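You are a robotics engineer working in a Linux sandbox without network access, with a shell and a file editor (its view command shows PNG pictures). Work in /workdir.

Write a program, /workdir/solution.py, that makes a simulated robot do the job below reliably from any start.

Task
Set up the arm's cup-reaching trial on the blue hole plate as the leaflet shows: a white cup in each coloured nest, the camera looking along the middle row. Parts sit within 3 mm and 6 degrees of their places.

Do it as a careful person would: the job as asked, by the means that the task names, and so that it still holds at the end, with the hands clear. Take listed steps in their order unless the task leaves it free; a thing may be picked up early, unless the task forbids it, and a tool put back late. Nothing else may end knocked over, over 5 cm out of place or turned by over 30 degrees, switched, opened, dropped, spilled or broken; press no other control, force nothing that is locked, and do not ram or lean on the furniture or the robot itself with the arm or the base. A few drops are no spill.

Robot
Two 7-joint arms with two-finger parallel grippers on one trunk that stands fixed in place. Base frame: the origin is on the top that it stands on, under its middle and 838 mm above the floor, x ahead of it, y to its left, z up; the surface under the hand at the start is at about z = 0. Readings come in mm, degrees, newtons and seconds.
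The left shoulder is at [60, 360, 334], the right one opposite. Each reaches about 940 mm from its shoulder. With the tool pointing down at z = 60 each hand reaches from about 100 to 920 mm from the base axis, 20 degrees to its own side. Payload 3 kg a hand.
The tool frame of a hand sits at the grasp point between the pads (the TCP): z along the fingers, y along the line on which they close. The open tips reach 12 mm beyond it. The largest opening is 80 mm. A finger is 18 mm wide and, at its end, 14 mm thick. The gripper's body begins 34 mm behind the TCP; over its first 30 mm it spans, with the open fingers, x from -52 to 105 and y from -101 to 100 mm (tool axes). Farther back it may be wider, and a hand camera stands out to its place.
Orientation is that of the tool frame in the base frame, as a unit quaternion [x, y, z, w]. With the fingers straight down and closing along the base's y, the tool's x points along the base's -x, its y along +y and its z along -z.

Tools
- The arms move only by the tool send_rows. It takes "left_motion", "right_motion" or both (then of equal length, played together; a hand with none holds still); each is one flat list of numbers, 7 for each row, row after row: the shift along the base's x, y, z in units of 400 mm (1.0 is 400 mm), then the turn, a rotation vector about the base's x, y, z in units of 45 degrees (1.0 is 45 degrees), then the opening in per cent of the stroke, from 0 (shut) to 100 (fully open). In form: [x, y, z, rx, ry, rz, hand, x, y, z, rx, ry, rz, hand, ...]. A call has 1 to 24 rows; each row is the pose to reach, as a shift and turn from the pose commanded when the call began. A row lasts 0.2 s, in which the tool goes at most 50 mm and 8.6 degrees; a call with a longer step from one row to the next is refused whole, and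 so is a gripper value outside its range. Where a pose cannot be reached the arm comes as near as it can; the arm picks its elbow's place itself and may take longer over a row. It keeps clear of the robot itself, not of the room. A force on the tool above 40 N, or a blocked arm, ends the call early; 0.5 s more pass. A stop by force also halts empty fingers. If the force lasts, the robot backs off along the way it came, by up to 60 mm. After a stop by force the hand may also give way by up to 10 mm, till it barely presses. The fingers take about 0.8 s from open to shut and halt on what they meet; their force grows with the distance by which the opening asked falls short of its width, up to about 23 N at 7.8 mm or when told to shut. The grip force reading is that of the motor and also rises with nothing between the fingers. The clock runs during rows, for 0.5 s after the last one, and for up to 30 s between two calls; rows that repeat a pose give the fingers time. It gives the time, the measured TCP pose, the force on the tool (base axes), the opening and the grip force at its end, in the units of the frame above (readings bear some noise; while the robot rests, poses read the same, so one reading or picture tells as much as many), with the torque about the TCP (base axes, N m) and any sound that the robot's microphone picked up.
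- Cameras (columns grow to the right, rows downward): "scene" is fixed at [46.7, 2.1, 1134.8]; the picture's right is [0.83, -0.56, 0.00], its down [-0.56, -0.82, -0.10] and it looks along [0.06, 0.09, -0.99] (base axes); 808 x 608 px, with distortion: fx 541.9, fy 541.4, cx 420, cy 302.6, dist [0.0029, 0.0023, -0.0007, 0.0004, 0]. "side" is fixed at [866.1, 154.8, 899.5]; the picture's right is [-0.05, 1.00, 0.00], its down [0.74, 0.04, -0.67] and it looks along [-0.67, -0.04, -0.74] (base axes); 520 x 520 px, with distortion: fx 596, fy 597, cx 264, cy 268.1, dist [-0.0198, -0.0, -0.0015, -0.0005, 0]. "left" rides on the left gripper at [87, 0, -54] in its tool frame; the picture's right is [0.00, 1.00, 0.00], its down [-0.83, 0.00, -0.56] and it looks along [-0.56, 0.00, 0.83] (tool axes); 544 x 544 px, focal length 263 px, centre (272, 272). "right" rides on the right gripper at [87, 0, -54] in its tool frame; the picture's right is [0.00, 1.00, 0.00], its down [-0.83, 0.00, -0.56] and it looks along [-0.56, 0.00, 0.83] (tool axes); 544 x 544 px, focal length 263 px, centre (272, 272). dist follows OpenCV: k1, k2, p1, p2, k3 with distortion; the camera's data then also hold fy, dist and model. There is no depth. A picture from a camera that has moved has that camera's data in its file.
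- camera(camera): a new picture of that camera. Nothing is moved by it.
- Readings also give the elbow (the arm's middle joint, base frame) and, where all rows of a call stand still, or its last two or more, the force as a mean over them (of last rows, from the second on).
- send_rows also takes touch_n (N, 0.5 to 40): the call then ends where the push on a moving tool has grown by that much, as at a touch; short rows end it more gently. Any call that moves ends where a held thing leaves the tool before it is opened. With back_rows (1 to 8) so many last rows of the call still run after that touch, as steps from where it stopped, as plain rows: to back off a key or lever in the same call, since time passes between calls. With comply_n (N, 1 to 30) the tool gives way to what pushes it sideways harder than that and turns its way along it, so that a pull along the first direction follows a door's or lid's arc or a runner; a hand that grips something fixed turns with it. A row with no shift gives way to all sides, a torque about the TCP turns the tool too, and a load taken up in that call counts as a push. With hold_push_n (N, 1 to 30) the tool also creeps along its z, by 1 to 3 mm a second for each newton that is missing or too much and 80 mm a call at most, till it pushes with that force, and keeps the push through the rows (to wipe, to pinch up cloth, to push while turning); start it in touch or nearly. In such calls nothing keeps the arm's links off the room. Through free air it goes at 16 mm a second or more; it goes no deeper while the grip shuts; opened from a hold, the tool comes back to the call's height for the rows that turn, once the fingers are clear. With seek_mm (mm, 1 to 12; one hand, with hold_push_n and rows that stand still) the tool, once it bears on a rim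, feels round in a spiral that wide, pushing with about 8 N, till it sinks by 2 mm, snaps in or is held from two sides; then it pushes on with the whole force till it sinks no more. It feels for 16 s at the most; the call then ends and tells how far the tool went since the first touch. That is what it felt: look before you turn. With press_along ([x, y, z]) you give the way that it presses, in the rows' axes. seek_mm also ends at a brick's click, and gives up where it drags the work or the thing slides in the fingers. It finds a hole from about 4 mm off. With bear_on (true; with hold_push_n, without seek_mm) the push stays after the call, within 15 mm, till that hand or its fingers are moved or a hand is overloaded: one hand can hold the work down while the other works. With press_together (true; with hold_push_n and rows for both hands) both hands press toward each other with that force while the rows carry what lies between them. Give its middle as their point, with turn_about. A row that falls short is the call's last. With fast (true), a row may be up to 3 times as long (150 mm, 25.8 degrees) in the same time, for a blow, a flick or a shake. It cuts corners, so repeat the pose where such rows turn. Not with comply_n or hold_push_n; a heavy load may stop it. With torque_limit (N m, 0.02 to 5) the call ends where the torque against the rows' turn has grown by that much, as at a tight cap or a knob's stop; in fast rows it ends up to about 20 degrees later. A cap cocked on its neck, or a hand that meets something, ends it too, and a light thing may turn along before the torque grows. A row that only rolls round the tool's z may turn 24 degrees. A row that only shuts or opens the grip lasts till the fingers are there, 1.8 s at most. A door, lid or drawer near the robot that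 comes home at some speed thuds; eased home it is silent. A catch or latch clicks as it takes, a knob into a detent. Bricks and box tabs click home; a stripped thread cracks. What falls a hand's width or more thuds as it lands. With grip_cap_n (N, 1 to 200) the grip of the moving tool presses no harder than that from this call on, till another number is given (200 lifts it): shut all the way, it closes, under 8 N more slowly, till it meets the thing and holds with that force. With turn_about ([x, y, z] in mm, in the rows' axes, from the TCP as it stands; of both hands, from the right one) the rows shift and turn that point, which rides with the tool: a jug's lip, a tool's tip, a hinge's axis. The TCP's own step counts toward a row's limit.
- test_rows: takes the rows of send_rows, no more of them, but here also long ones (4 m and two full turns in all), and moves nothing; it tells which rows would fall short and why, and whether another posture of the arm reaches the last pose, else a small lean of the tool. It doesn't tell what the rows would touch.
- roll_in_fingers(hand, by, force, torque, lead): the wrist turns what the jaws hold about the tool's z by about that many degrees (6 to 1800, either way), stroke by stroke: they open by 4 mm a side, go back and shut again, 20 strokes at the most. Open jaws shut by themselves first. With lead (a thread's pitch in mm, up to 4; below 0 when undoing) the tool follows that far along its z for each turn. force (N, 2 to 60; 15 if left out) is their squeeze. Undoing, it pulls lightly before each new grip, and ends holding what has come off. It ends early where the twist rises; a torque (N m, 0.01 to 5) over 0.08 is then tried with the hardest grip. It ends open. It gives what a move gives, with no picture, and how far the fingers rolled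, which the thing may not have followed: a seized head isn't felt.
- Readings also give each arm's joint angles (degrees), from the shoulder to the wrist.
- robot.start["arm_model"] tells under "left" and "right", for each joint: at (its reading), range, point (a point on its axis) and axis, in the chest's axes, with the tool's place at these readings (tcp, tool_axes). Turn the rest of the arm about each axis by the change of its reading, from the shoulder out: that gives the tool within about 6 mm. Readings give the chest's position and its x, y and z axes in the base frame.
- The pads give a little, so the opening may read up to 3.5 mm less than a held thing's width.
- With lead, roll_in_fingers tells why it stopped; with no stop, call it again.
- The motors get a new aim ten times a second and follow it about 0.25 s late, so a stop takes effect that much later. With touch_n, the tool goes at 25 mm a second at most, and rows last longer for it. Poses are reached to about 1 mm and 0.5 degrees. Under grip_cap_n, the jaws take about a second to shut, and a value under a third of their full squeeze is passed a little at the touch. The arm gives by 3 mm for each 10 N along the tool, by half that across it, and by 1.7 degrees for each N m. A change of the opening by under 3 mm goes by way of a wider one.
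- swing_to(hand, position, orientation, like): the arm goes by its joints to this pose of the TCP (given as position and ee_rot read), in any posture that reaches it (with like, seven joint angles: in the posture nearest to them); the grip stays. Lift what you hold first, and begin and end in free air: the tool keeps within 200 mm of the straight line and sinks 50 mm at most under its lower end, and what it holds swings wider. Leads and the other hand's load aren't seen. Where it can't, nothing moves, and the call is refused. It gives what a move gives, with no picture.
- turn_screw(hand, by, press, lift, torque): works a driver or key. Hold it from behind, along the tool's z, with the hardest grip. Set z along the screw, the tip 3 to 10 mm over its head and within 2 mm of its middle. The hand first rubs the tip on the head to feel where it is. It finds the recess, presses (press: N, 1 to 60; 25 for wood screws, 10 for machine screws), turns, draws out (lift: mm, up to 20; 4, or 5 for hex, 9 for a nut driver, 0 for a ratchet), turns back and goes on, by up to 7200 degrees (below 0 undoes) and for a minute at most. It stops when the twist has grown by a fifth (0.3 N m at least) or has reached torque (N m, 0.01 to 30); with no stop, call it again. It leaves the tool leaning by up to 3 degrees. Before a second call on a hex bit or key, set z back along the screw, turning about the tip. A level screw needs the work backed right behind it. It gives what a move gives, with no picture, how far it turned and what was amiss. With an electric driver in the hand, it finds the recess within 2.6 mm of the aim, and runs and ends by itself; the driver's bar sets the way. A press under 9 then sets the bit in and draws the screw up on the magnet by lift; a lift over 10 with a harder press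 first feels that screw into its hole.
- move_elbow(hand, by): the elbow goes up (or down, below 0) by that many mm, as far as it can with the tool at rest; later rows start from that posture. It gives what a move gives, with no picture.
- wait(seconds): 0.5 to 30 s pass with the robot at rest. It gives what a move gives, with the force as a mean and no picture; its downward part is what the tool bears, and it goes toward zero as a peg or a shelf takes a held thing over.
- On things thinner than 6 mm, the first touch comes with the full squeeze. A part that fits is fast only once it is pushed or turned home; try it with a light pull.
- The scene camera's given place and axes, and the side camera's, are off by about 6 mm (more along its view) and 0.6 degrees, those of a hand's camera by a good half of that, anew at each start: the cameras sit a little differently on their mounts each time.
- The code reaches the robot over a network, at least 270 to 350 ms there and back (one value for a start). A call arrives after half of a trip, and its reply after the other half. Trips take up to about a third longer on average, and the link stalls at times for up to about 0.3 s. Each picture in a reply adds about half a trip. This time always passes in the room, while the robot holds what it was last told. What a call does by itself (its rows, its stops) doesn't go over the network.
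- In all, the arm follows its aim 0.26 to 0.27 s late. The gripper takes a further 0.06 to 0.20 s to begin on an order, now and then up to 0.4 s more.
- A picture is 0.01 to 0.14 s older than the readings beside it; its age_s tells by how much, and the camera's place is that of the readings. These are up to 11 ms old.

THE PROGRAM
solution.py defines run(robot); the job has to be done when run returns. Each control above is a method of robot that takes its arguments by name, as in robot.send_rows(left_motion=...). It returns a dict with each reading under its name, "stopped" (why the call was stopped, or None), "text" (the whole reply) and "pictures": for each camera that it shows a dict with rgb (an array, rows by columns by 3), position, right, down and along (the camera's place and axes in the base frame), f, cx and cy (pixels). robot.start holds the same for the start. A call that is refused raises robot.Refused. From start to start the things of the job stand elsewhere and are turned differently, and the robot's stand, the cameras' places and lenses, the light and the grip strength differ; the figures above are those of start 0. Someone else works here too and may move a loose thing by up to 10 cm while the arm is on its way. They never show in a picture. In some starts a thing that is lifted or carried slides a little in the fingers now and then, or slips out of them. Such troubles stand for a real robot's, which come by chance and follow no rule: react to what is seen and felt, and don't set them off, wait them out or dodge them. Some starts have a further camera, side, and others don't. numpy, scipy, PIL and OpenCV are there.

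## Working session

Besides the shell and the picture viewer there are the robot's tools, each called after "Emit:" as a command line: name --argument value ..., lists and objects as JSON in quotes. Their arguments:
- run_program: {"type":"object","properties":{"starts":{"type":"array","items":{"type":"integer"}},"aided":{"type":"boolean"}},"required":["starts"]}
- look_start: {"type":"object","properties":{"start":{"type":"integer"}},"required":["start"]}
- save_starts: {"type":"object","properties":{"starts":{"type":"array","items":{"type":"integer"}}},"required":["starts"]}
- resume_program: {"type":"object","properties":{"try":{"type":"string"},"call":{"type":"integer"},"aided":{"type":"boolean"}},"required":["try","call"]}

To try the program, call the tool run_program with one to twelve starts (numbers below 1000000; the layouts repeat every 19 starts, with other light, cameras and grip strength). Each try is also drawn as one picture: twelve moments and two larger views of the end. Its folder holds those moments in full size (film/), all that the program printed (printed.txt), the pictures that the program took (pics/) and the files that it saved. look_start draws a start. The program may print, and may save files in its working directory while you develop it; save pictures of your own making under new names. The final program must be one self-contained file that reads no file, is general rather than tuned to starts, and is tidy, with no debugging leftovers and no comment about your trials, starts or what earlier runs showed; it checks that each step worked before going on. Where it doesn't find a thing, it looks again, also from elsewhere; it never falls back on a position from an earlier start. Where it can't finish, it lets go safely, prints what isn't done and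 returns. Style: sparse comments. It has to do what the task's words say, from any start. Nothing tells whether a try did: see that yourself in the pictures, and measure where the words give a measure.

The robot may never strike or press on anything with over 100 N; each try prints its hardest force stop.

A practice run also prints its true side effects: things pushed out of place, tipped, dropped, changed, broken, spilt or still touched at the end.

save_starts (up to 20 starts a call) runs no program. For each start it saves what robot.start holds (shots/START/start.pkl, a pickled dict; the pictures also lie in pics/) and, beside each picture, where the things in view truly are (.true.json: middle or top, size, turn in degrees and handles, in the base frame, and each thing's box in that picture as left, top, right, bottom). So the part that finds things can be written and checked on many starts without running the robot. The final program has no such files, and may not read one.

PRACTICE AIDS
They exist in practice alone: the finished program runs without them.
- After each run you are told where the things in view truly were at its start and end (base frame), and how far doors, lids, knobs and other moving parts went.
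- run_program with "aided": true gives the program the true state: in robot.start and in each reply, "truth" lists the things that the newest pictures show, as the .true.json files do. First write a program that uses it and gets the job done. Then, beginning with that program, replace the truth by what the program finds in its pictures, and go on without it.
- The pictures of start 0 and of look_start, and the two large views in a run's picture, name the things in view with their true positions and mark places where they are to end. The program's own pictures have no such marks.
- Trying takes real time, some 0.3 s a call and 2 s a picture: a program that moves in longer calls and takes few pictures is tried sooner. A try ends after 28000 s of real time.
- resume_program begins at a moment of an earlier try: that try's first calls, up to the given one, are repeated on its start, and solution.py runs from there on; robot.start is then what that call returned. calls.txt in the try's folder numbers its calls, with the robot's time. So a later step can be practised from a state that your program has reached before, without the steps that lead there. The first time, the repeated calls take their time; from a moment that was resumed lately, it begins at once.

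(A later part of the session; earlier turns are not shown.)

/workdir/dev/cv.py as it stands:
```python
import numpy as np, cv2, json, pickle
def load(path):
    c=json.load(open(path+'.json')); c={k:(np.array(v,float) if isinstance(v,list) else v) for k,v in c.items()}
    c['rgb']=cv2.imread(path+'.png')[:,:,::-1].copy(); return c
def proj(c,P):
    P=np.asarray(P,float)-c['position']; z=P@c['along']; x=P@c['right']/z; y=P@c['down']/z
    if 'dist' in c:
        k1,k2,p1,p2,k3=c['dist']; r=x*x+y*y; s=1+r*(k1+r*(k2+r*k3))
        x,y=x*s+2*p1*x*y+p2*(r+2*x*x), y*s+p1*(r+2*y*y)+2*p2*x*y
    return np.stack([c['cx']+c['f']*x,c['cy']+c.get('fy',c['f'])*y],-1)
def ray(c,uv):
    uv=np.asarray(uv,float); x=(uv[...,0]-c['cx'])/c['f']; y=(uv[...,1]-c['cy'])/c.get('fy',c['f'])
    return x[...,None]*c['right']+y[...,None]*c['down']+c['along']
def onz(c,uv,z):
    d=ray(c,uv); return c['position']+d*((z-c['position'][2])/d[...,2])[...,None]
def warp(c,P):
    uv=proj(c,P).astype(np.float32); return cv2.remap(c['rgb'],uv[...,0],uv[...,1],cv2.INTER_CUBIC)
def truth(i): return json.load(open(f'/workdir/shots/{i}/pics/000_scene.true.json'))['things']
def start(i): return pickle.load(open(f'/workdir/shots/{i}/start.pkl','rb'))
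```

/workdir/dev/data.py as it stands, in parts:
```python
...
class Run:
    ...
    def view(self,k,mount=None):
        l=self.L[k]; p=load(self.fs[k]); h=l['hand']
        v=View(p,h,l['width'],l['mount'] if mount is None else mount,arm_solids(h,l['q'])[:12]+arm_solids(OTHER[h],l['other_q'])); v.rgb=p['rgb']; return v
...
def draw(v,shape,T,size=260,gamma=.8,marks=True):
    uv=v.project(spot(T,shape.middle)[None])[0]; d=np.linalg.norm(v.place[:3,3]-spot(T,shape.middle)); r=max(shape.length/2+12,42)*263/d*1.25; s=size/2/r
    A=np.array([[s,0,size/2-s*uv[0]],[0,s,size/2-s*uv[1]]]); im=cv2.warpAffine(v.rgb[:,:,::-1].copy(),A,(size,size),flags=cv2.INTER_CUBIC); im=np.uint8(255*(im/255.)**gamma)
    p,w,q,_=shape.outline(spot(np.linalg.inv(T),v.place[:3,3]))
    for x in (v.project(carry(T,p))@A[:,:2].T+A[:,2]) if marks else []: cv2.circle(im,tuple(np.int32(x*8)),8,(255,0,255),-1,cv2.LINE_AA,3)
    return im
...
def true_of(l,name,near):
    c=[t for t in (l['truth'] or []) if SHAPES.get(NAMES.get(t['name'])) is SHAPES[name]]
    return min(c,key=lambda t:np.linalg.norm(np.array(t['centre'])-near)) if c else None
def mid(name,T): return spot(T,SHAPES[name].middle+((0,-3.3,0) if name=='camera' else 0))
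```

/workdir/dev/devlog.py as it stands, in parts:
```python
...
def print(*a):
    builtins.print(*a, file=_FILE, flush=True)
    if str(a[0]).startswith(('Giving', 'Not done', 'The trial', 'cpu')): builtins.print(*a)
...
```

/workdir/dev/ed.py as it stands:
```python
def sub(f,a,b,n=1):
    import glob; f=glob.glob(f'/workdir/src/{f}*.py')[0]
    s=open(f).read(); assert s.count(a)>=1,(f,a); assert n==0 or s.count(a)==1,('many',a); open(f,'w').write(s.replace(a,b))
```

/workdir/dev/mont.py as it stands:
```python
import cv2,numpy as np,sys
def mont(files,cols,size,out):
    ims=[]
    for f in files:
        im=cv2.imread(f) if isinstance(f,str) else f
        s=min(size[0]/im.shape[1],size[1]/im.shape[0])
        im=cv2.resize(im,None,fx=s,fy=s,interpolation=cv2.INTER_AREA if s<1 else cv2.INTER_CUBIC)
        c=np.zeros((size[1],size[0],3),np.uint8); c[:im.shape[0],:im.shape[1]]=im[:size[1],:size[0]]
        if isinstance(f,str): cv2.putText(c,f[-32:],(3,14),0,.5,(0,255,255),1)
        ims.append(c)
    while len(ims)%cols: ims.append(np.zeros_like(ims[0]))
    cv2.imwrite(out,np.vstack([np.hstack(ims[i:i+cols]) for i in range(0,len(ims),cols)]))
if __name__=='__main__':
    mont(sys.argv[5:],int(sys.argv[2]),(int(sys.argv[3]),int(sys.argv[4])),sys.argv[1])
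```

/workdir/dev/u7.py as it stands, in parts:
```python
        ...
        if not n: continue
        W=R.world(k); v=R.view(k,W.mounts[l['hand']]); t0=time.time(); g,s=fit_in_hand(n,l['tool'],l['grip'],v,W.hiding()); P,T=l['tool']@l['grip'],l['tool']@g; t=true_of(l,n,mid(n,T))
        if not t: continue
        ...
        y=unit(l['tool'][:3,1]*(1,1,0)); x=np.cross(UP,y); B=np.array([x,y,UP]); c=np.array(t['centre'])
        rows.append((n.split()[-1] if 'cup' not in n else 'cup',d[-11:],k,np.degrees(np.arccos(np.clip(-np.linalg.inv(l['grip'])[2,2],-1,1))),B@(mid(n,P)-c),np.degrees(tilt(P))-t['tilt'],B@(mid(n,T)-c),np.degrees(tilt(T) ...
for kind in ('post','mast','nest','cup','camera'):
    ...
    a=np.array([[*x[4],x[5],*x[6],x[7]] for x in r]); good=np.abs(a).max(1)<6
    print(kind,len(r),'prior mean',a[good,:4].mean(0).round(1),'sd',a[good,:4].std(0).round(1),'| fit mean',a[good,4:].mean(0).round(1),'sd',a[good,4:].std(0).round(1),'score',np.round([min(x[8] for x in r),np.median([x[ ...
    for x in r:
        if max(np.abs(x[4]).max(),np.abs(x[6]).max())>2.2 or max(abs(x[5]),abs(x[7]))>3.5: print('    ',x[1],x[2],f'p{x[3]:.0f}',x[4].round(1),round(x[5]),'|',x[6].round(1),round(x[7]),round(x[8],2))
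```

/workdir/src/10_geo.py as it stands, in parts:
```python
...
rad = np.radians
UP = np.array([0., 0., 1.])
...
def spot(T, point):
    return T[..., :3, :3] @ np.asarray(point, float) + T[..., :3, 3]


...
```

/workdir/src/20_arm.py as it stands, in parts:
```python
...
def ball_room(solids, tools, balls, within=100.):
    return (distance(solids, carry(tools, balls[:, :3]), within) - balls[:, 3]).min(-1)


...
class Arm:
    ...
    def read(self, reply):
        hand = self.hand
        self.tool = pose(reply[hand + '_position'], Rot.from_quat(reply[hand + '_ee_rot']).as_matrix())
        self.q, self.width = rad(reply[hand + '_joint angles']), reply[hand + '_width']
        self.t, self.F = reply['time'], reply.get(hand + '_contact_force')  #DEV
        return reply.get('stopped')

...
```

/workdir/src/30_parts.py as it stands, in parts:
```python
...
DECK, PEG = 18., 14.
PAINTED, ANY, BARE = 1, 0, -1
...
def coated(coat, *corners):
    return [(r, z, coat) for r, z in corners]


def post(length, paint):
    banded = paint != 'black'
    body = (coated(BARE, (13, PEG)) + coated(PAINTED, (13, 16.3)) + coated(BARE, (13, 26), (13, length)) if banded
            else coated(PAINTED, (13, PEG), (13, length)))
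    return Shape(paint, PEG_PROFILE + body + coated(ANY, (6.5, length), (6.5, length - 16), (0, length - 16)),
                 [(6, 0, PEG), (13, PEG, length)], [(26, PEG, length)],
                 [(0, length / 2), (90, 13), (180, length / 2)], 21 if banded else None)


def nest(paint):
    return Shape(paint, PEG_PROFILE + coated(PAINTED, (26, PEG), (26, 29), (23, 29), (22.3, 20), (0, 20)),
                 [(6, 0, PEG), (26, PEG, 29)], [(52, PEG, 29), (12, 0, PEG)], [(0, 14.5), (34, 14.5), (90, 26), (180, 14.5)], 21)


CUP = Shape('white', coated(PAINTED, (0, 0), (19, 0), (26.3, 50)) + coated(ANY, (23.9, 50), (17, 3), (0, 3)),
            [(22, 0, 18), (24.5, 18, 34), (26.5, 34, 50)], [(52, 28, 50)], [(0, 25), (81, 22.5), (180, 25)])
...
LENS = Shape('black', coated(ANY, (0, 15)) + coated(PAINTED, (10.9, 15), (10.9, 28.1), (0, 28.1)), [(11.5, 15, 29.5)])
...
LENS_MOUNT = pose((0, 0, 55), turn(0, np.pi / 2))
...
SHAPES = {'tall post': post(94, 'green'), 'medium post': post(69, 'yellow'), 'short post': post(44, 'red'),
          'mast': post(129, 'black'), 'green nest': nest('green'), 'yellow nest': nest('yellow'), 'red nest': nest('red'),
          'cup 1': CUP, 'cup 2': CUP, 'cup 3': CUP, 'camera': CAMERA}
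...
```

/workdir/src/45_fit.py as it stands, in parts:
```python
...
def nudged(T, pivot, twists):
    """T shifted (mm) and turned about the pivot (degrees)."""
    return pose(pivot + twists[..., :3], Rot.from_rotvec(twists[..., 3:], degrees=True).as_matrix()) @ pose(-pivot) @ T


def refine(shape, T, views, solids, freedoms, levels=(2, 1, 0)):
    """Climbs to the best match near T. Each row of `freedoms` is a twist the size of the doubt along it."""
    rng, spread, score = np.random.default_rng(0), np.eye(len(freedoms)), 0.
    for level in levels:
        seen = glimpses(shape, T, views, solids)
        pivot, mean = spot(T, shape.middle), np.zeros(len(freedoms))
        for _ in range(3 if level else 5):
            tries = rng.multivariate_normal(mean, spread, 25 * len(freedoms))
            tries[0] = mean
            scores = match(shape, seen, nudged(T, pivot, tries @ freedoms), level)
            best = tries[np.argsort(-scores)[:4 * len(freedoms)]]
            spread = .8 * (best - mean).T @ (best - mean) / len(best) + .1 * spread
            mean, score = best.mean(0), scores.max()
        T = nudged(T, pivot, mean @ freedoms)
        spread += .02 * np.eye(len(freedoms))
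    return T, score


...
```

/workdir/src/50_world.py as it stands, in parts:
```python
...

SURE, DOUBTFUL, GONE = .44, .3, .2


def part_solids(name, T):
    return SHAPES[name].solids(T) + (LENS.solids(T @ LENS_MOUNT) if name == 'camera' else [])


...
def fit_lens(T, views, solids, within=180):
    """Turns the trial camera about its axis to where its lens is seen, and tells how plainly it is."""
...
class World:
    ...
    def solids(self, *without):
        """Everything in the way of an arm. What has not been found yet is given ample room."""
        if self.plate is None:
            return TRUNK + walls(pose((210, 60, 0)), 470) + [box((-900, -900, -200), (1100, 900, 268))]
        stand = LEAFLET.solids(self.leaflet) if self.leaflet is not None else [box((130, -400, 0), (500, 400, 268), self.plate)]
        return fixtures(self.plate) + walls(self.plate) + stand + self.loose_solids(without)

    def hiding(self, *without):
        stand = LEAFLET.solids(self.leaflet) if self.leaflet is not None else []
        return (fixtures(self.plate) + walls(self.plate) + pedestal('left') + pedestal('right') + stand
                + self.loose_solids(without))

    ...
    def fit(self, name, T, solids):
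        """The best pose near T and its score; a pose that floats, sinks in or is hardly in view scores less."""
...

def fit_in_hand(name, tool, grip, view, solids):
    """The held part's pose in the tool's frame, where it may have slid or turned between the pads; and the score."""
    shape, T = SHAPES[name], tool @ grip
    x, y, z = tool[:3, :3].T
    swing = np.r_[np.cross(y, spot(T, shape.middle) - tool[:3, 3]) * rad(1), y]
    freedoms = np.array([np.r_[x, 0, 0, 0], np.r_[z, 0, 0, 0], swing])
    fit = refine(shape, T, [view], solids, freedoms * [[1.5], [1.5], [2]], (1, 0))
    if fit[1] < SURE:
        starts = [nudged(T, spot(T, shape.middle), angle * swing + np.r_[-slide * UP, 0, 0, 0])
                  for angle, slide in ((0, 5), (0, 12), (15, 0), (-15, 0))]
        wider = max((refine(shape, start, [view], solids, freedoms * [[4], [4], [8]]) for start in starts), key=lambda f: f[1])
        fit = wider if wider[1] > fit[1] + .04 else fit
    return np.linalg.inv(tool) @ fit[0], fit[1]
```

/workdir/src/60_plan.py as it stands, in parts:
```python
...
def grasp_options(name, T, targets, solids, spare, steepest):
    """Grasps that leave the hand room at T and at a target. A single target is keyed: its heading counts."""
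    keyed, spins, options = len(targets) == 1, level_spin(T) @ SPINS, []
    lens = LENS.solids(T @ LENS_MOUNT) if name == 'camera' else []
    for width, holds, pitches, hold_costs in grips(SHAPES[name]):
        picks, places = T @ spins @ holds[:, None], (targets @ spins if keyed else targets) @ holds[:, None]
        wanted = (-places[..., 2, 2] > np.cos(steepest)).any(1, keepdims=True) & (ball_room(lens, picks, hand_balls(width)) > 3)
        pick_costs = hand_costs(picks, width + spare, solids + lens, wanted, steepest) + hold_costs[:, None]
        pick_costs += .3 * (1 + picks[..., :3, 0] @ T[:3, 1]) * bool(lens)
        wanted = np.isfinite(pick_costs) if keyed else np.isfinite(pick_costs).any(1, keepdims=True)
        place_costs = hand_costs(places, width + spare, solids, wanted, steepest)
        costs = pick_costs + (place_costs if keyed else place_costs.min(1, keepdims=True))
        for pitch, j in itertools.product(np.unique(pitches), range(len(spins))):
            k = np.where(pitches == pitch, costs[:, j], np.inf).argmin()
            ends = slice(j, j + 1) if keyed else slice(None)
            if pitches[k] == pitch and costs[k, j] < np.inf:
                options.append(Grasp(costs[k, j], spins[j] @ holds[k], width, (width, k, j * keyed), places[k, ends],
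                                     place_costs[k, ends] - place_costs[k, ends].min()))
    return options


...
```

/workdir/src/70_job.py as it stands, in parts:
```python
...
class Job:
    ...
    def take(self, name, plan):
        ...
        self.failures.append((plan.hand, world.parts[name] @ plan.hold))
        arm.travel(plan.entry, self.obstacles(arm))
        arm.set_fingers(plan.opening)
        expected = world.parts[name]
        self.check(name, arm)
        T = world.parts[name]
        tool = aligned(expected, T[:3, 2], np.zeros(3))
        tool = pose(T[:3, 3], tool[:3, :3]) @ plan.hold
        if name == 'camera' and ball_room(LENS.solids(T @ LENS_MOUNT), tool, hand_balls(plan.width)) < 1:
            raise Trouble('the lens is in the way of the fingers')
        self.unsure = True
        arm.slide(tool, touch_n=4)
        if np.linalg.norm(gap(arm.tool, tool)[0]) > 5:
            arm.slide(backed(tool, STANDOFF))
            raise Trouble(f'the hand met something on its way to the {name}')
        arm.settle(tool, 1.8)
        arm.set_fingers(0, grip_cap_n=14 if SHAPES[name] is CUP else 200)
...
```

```bash
cd /workdir/dev; python3 - <<'EOF'
from ed import sub
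sub('30',"coated(PAINTED, (0, 0), (19, 0), (26.3, 50)) + coated(ANY, (23.9, 50), (17, 3), (0, 3))","coated(PAINTED, (0, 0), (18.8, 0), (26.8, 50)) + coated(ANY, (23.7, 50), (17, 3.5), (0, 3.5))")
sub('30',"(26, PEG), (26, 29), (23, 29), (22.3, 20), (0, 20))","(26, PEG), (26, 28.3), (21.6, 28.3), (21.6, 20), (0, 20))")
sub('30',"(13, 16.3)","(13, 16.8)")
sub('30',"(6.5, length), (6.5, length - 16)","(6.2, length), (6.2, length - 16)")
sub('45','''def refine(shape, T, views, solids, freedoms, levels=(2, 1, 0)):
    """Climbs to the best match near T. Each row of `freedoms` is a twist the size of the doubt along it."""
    rng, spread, score = np.random.default_rng(0), np.eye(len(freedoms)), 0.
''','''def refine(shape, T, views, solids, freedoms, levels=(2, 1, 0), trust=0.):
    """Climbs to the best match near T. Each row of `freedoms` is a twist the size of the doubt along it.

    Straying from T by that much costs `trust`, which pins down what the pictures leave open.
    """
    rng, spread, score, strayed = np.random.default_rng(0), np.eye(len(freedoms)), 0., 0.
''')
sub('45',"tries @ freedoms), level)\n","tries @ freedoms), level) - trust * ((strayed + tries) ** 2).sum(1)\n")
sub('45',"        T = nudged(T, pivot, mean @ freedoms)\n","        T, strayed = nudged(T, pivot, mean @ freedoms), strayed + mean\n")
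s=open('/workdir/src/50_world.py').read()
i=s.index('def fit_in_hand')
s=s[:i]+'''def fit_in_hand(name, tool, grip, view, solids, trust=.012):
    """The held part's pose in the tool's frame, where it may have slid or turned between the pads; and the score."""
    shape, T = SHAPES[name], tool @ grip
    x, y, z = tool[:3, :3].T
    swing = np.r_[np.cross(y, spot(T, shape.middle) - tool[:3, 3]) * rad(1), y]
    freedoms = np.array([np.r_[x, 0, 0, 0], np.r_[z, 0, 0, 0], swing])
    near = refine(shape, T, [view], solids + lens_solids(name, T), freedoms * [[1], [.7], [.8]], (1, 0), trust)
    starts = [nudged(T, spot(T, shape.middle), angle * swing + np.r_[-slide * UP, 0, 0, 0])
              for angle, slide in ((0, 4), (0, 10), (-30, 0), (-15, 0), (15, 0), (30, 0))]
    wide = max((refine(shape, start, [view], solids + lens_solids(name, start), freedoms * [[3], [3], [6]], trust=.01)
                for start in starts), key=lambda fit: fit[1])
    DEV_FITS[:] = near, wide  #DEV
    T, score = wide if wide[1] > max(near[1] + .09, DOUBTFUL) else near
    if name == 'camera':
        turned, area = fit_lens(T, [view], solids, 15)
        T = turned if area > PLAIN_LENS else T
    return np.linalg.inv(tool) @ T, score
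'''
open('/workdir/src/50_world.py','w').write(s)
sub('50','''def part_solids(name, T):
    return SHAPES[name].solids(T) + (LENS.solids(T @ LENS_MOUNT) if name == 'camera' else [])
''','''def lens_solids(name, T):
    return LENS.solids(T @ LENS_MOUNT) if name == 'camera' else []


def part_solids(name, T):
    return SHAPES[name].solids(T) + lens_solids(name, T)
''')
sub('50',"SURE, DOUBTFUL, GONE = .44, .3, .2\n","SURE, DOUBTFUL, GONE = .44, .3, .2\nPLAIN_LENS = .15\nDEV_FITS = []  #DEV\n")
sub('60',"""    lens = LENS.solids(T @ LENS_MOUNT) if name == 'camera' else []
""","""    lens = lens_solids(name, T)
""")
sub('70',"if name == 'camera' and ball_room(LENS.solids(T @ LENS_MOUNT), tool","if ball_room(lens_solids(name, T), tool")
EOF
cd ..; python3 - <<'EOF'
s=open('dev/u7.py').read()
s=s.replace("W.hiding()); P,T","W.hiding(),float(sys.argv[2])); F=[round(f[1],2) for f in DEV_FITS]; P,T").replace("s,time.time()-t0))","s,time.time()-t0,F))").replace("round(x[8],2))\n","round(x[8],2),x[10])\n").replace("'t',round","'wide-near',np.round(np.sort([x[10][1]-x[10][0] for x in r])[-6:],2),'t',round")
open('dev/u7.py','w').write(s)
EOF
export OMP_NUM_THREADS=1 OPENBLAS_NUM_THREADS=1; python3 dev/u7.py '015*' .012 > /tmp/a.txt & python3 dev/u7.py '015*' .03 | grep prior; wait; cat /tmp/a.txt
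```

```text
post 27 prior mean [-0.   0.   0.2  0.1] sd [0.6 0.4 0.5 0.3] | fit mean [-0.1  0.  -0.   0.2] sd [0.5 0.4 0.5 0.3] score [0.33 0.46] wide-near [0.06 0.06 0.07 0.1  0.2  0.21] t 0.2
mast 5 prior mean [-0.2  0.2 -0.3  0.3] sd [0.5 0.2 0.5 0.1] | fit mean [-0.6  0.2 -0.5  0.2] sd [0.5 0.2 0.4 0.1] score [0.46 0.54] wide-near [0.   0.01 0.02 0.02 0.03] t 0.3
nest 15 prior mean [-0.2 -0.1 -0.3 -0.6] sd [0.8 0.3 0.4 0.8] | fit mean [ 0.  -0.1 -0.3 -0.3] sd [0.9 0.3 0.5 0.9] score [0.32 0.47] wide-near [0.04 0.05 0.06 0.08 0.09 0.14] t 0.3
cup 13 prior mean [-0.5 -0.  -0.1  0.2] sd [1.  0.5 0.3 0.1] | fit mean [-0.8 -0.  -0.1  0.3] sd [0.6 0.5 0.5 0.1] score [0.27 0.42] wide-near [0.03 0.03 0.03 0.05 0.06 0.06] t 0.3
camera 7 prior mean [ 0.3 -0.2  0.2 -0.5] sd [0.5 0.6 0.4 0.7] | fit mean [ 0.1 -0.2  0.5 -0.5] sd [0.5 0.7 0.6 0.7] score [0.14 0.3 ] wide-near [0.   0.01 0.02 0.04 0.04 0.05] t 0.2
post 27 prior mean [-0.   0.   0.2  0.1] sd [0.6 0.4 0.5 0.3] | fit mean [-0.2  0.  -0.1  0.2] sd [0.5 0.4 0.4 0.3] score [0.33 0.46] wide-near [0.04 0.05 0.07 0.1  0.2  0.2 ] t 0.2
     /015_start0 32 p60 [-0.7  0.3  3.3] 0 | [4.8 0.3 0.4] 11 0.46 [np.float64(0.26), np.float64(0.46)]
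     /015_start0 33 p49 [ 6.1  0.  -0.1] -14 | [ 5.3  0.  -0.6] -13 0.46 [np.float64(0.46), np.float64(0.45)]
     /015_start0 34 p50 [10.6 -0.  -3.7] -32 | [-0.4 -0.  -0.9] 1 0.45 [np.float64(0.25), np.float64(0.45)]
     /015_start0 58 p60 [-0.2 -0.5 -1.2] 0 | [ 4.4 -0.5 -0.2] 12 0.42 [np.float64(0.32), np.float64(0.42)]
     /015_start0 59 p48 [ 7.  -0.3 -2.1] -21 | [ 6.4 -0.3 -2.9] -20 0.46 [np.float64(0.46), np.float64(0.49)]
     /015_start0 60 p49 [ 9.7  0.1 -5.5] -31 | [10.   0.1 -5.5] -31 0.39 [np.float64(0.39), np.float64(0.46)]
mast 5 prior mean [-0.2  0.2 -0.3  0.3] sd [0.5 0.2 0.5 0.1] | fit mean [-0.8  0.2 -0.6  0.2] sd [0.5 0.2 0.4 0.1] score [0.46 0.55] wide-near [0.   0.   0.01 0.01 0.02] t 0.3
nest 15 prior mean [-0.2 -0.1 -0.3 -0.6] sd [0.8 0.3 0.4 0.8] | fit mean [-0.  -0.1 -0.4 -0.2] sd [0.8 0.3 0.5 0.9] score [0.37 0.48] wide-near [0.02 0.03 0.04 0.05 0.06 0.13] t 0.3
     /015_start3 28 p30 [-0.7 -0.1  0. ] -2 | [ 2.6 -0.1  0.9] 1 0.55 [np.float64(0.42), np.float64(0.55)]
cup 13 prior mean [-0.5 -0.  -0.1  0.2] sd [1.  0.5 0.3 0.1] | fit mean [-1.  -0.  -0.1  0.4] sd [0.5 0.5 0.6 0.1] score [0.29 0.45] wide-near [0.01 0.01 0.01 0.02 0.03 0.03] t 0.3
     /015_start3 38 p30 [-2.3  0.4 -0.2] 0 | [-1.6  0.4  0.8] 0 0.47 [np.float64(0.47), np.float64(0.47)]
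camera 7 prior mean [ 0.3 -0.2  0.2 -0.5] sd [0.5 0.6 0.4 0.7] | fit mean [ 0.1 -0.2  0.5 -0.4] sd [0.4 0.7 0.7 0.8] score [0.18 0.32] wide-near [-0.02 -0.01  0.    0.01  0.01  0.03] t 0.3
```

```bash
cd /workdir; cat > dev/u12.py <<'EOF'
from data import *
ims=[]
for run,k in (('015_start3',28),('015_start3',25),('015_start4',22),('015_start4',21),('015_start3',38),('015_start9',42)):
    R=Run(run); l=R.L[k]; v=R.view(k); n=l['held']
    if n: T=l['tool']@l['grip']
    else: n=min(l['parts'],key=lambda n:np.linalg.norm(l['parts'][n][:3,3]-l['tool'][:3,3])); T=l['parts'][n]
    t=true_of(l,n,mid(n,T)); print(n,mid(n,T),t['centre'],t['tilt'])
    ims.append(draw(v,SHAPES[n],T,560))
mont(ims,3,(560,560),'/workdir/dev/m1.png')
EOF
python3 dev/u12.py
```

```text
green nest [ 264.32 -100.3   158.03] [265.0, -100.0, 158.0] 2
red nest [154.28 -45.02 108.35] [154.0, -45.0, 108.0] 1
red nest [254.77 -44.5  107.91] [256.0, -46.0, 109.0] 1
red nest [208.36 -41.29  13.03] [208.0, -42.0, 14.0] 34
cup 3 [264.91  10.03 163.8 ] [267.0, 11.0, 164.0] 0
cup 3 [ 364.76 -100.13  188.7 ] [364.0, -100.0, 189.0] 0
```

View /workdir/dev/m1.png

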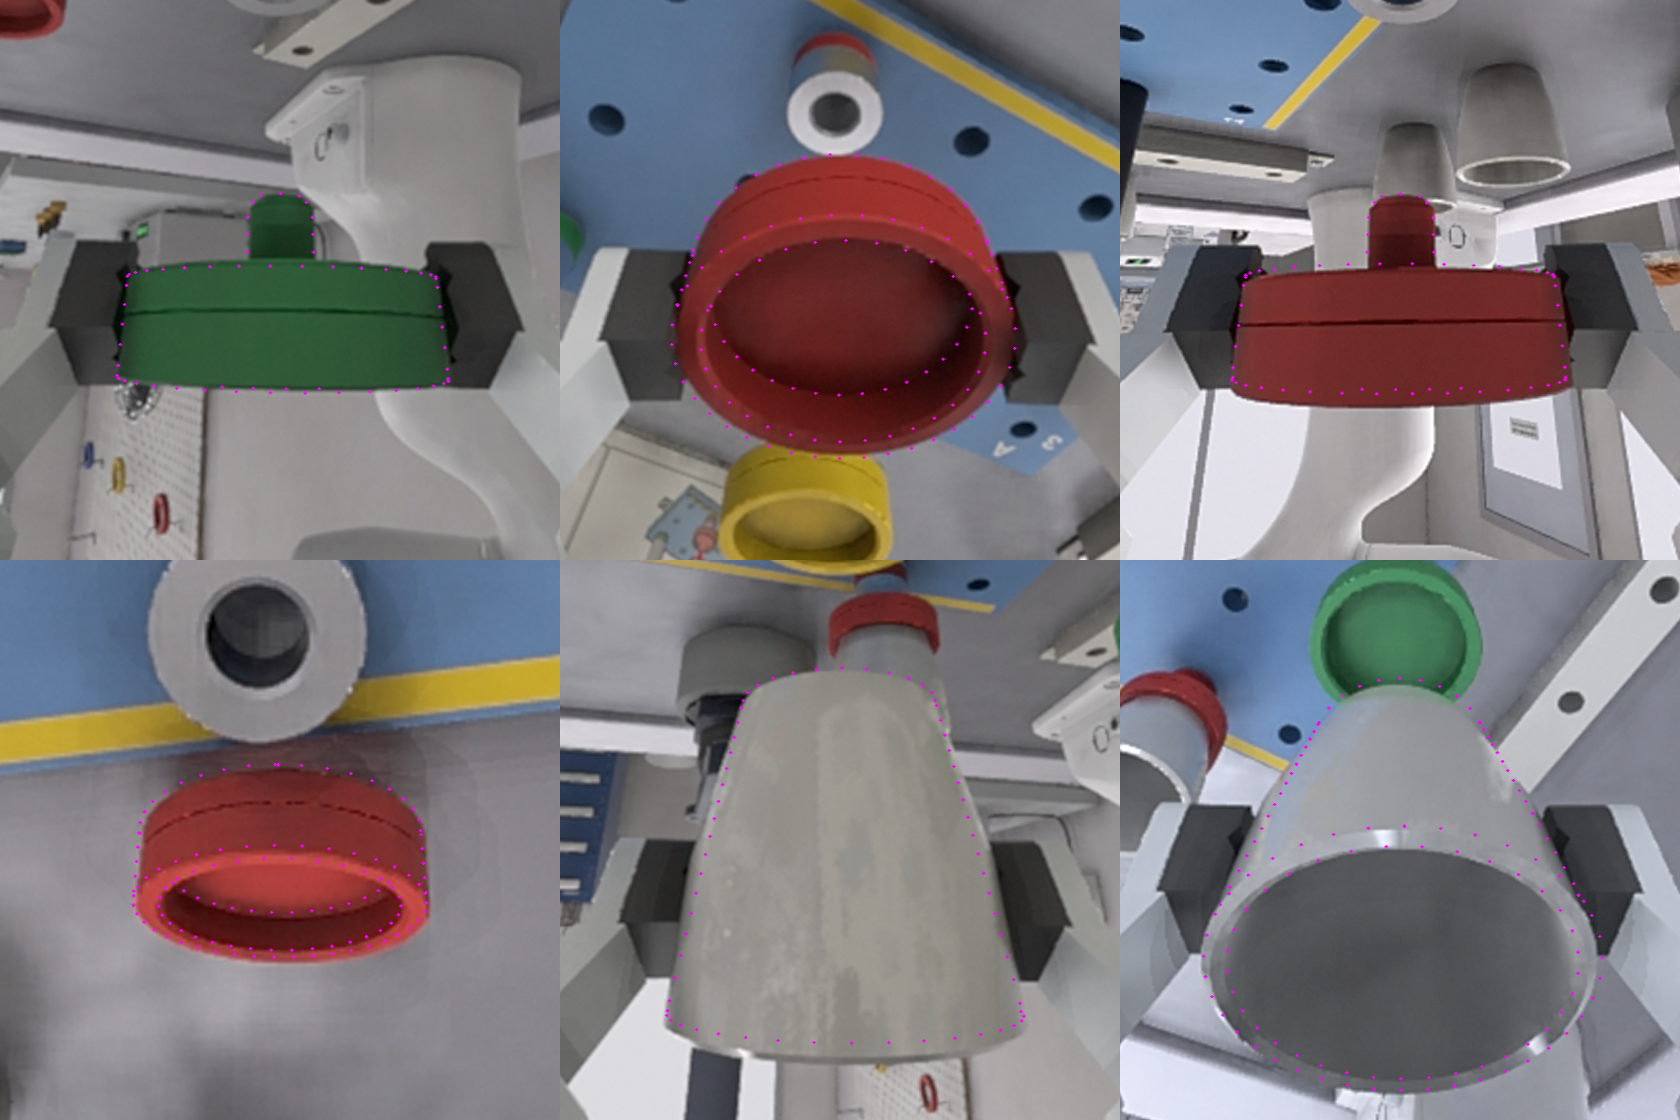

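```bash
cd /workdir; ls; wc -l src/*.py
```

```text
data
dev
pics
runs
shots
solution.py
src
start0
  213 src/10_geo.py
  175 src/20_arm.py
  146 src/30_parts.py
  146 src/40_vision.py
  153 src/45_fit.py
  212 src/50_world.py
  182 src/60_plan.py
  398 src/70_job.py
 1625 total
```

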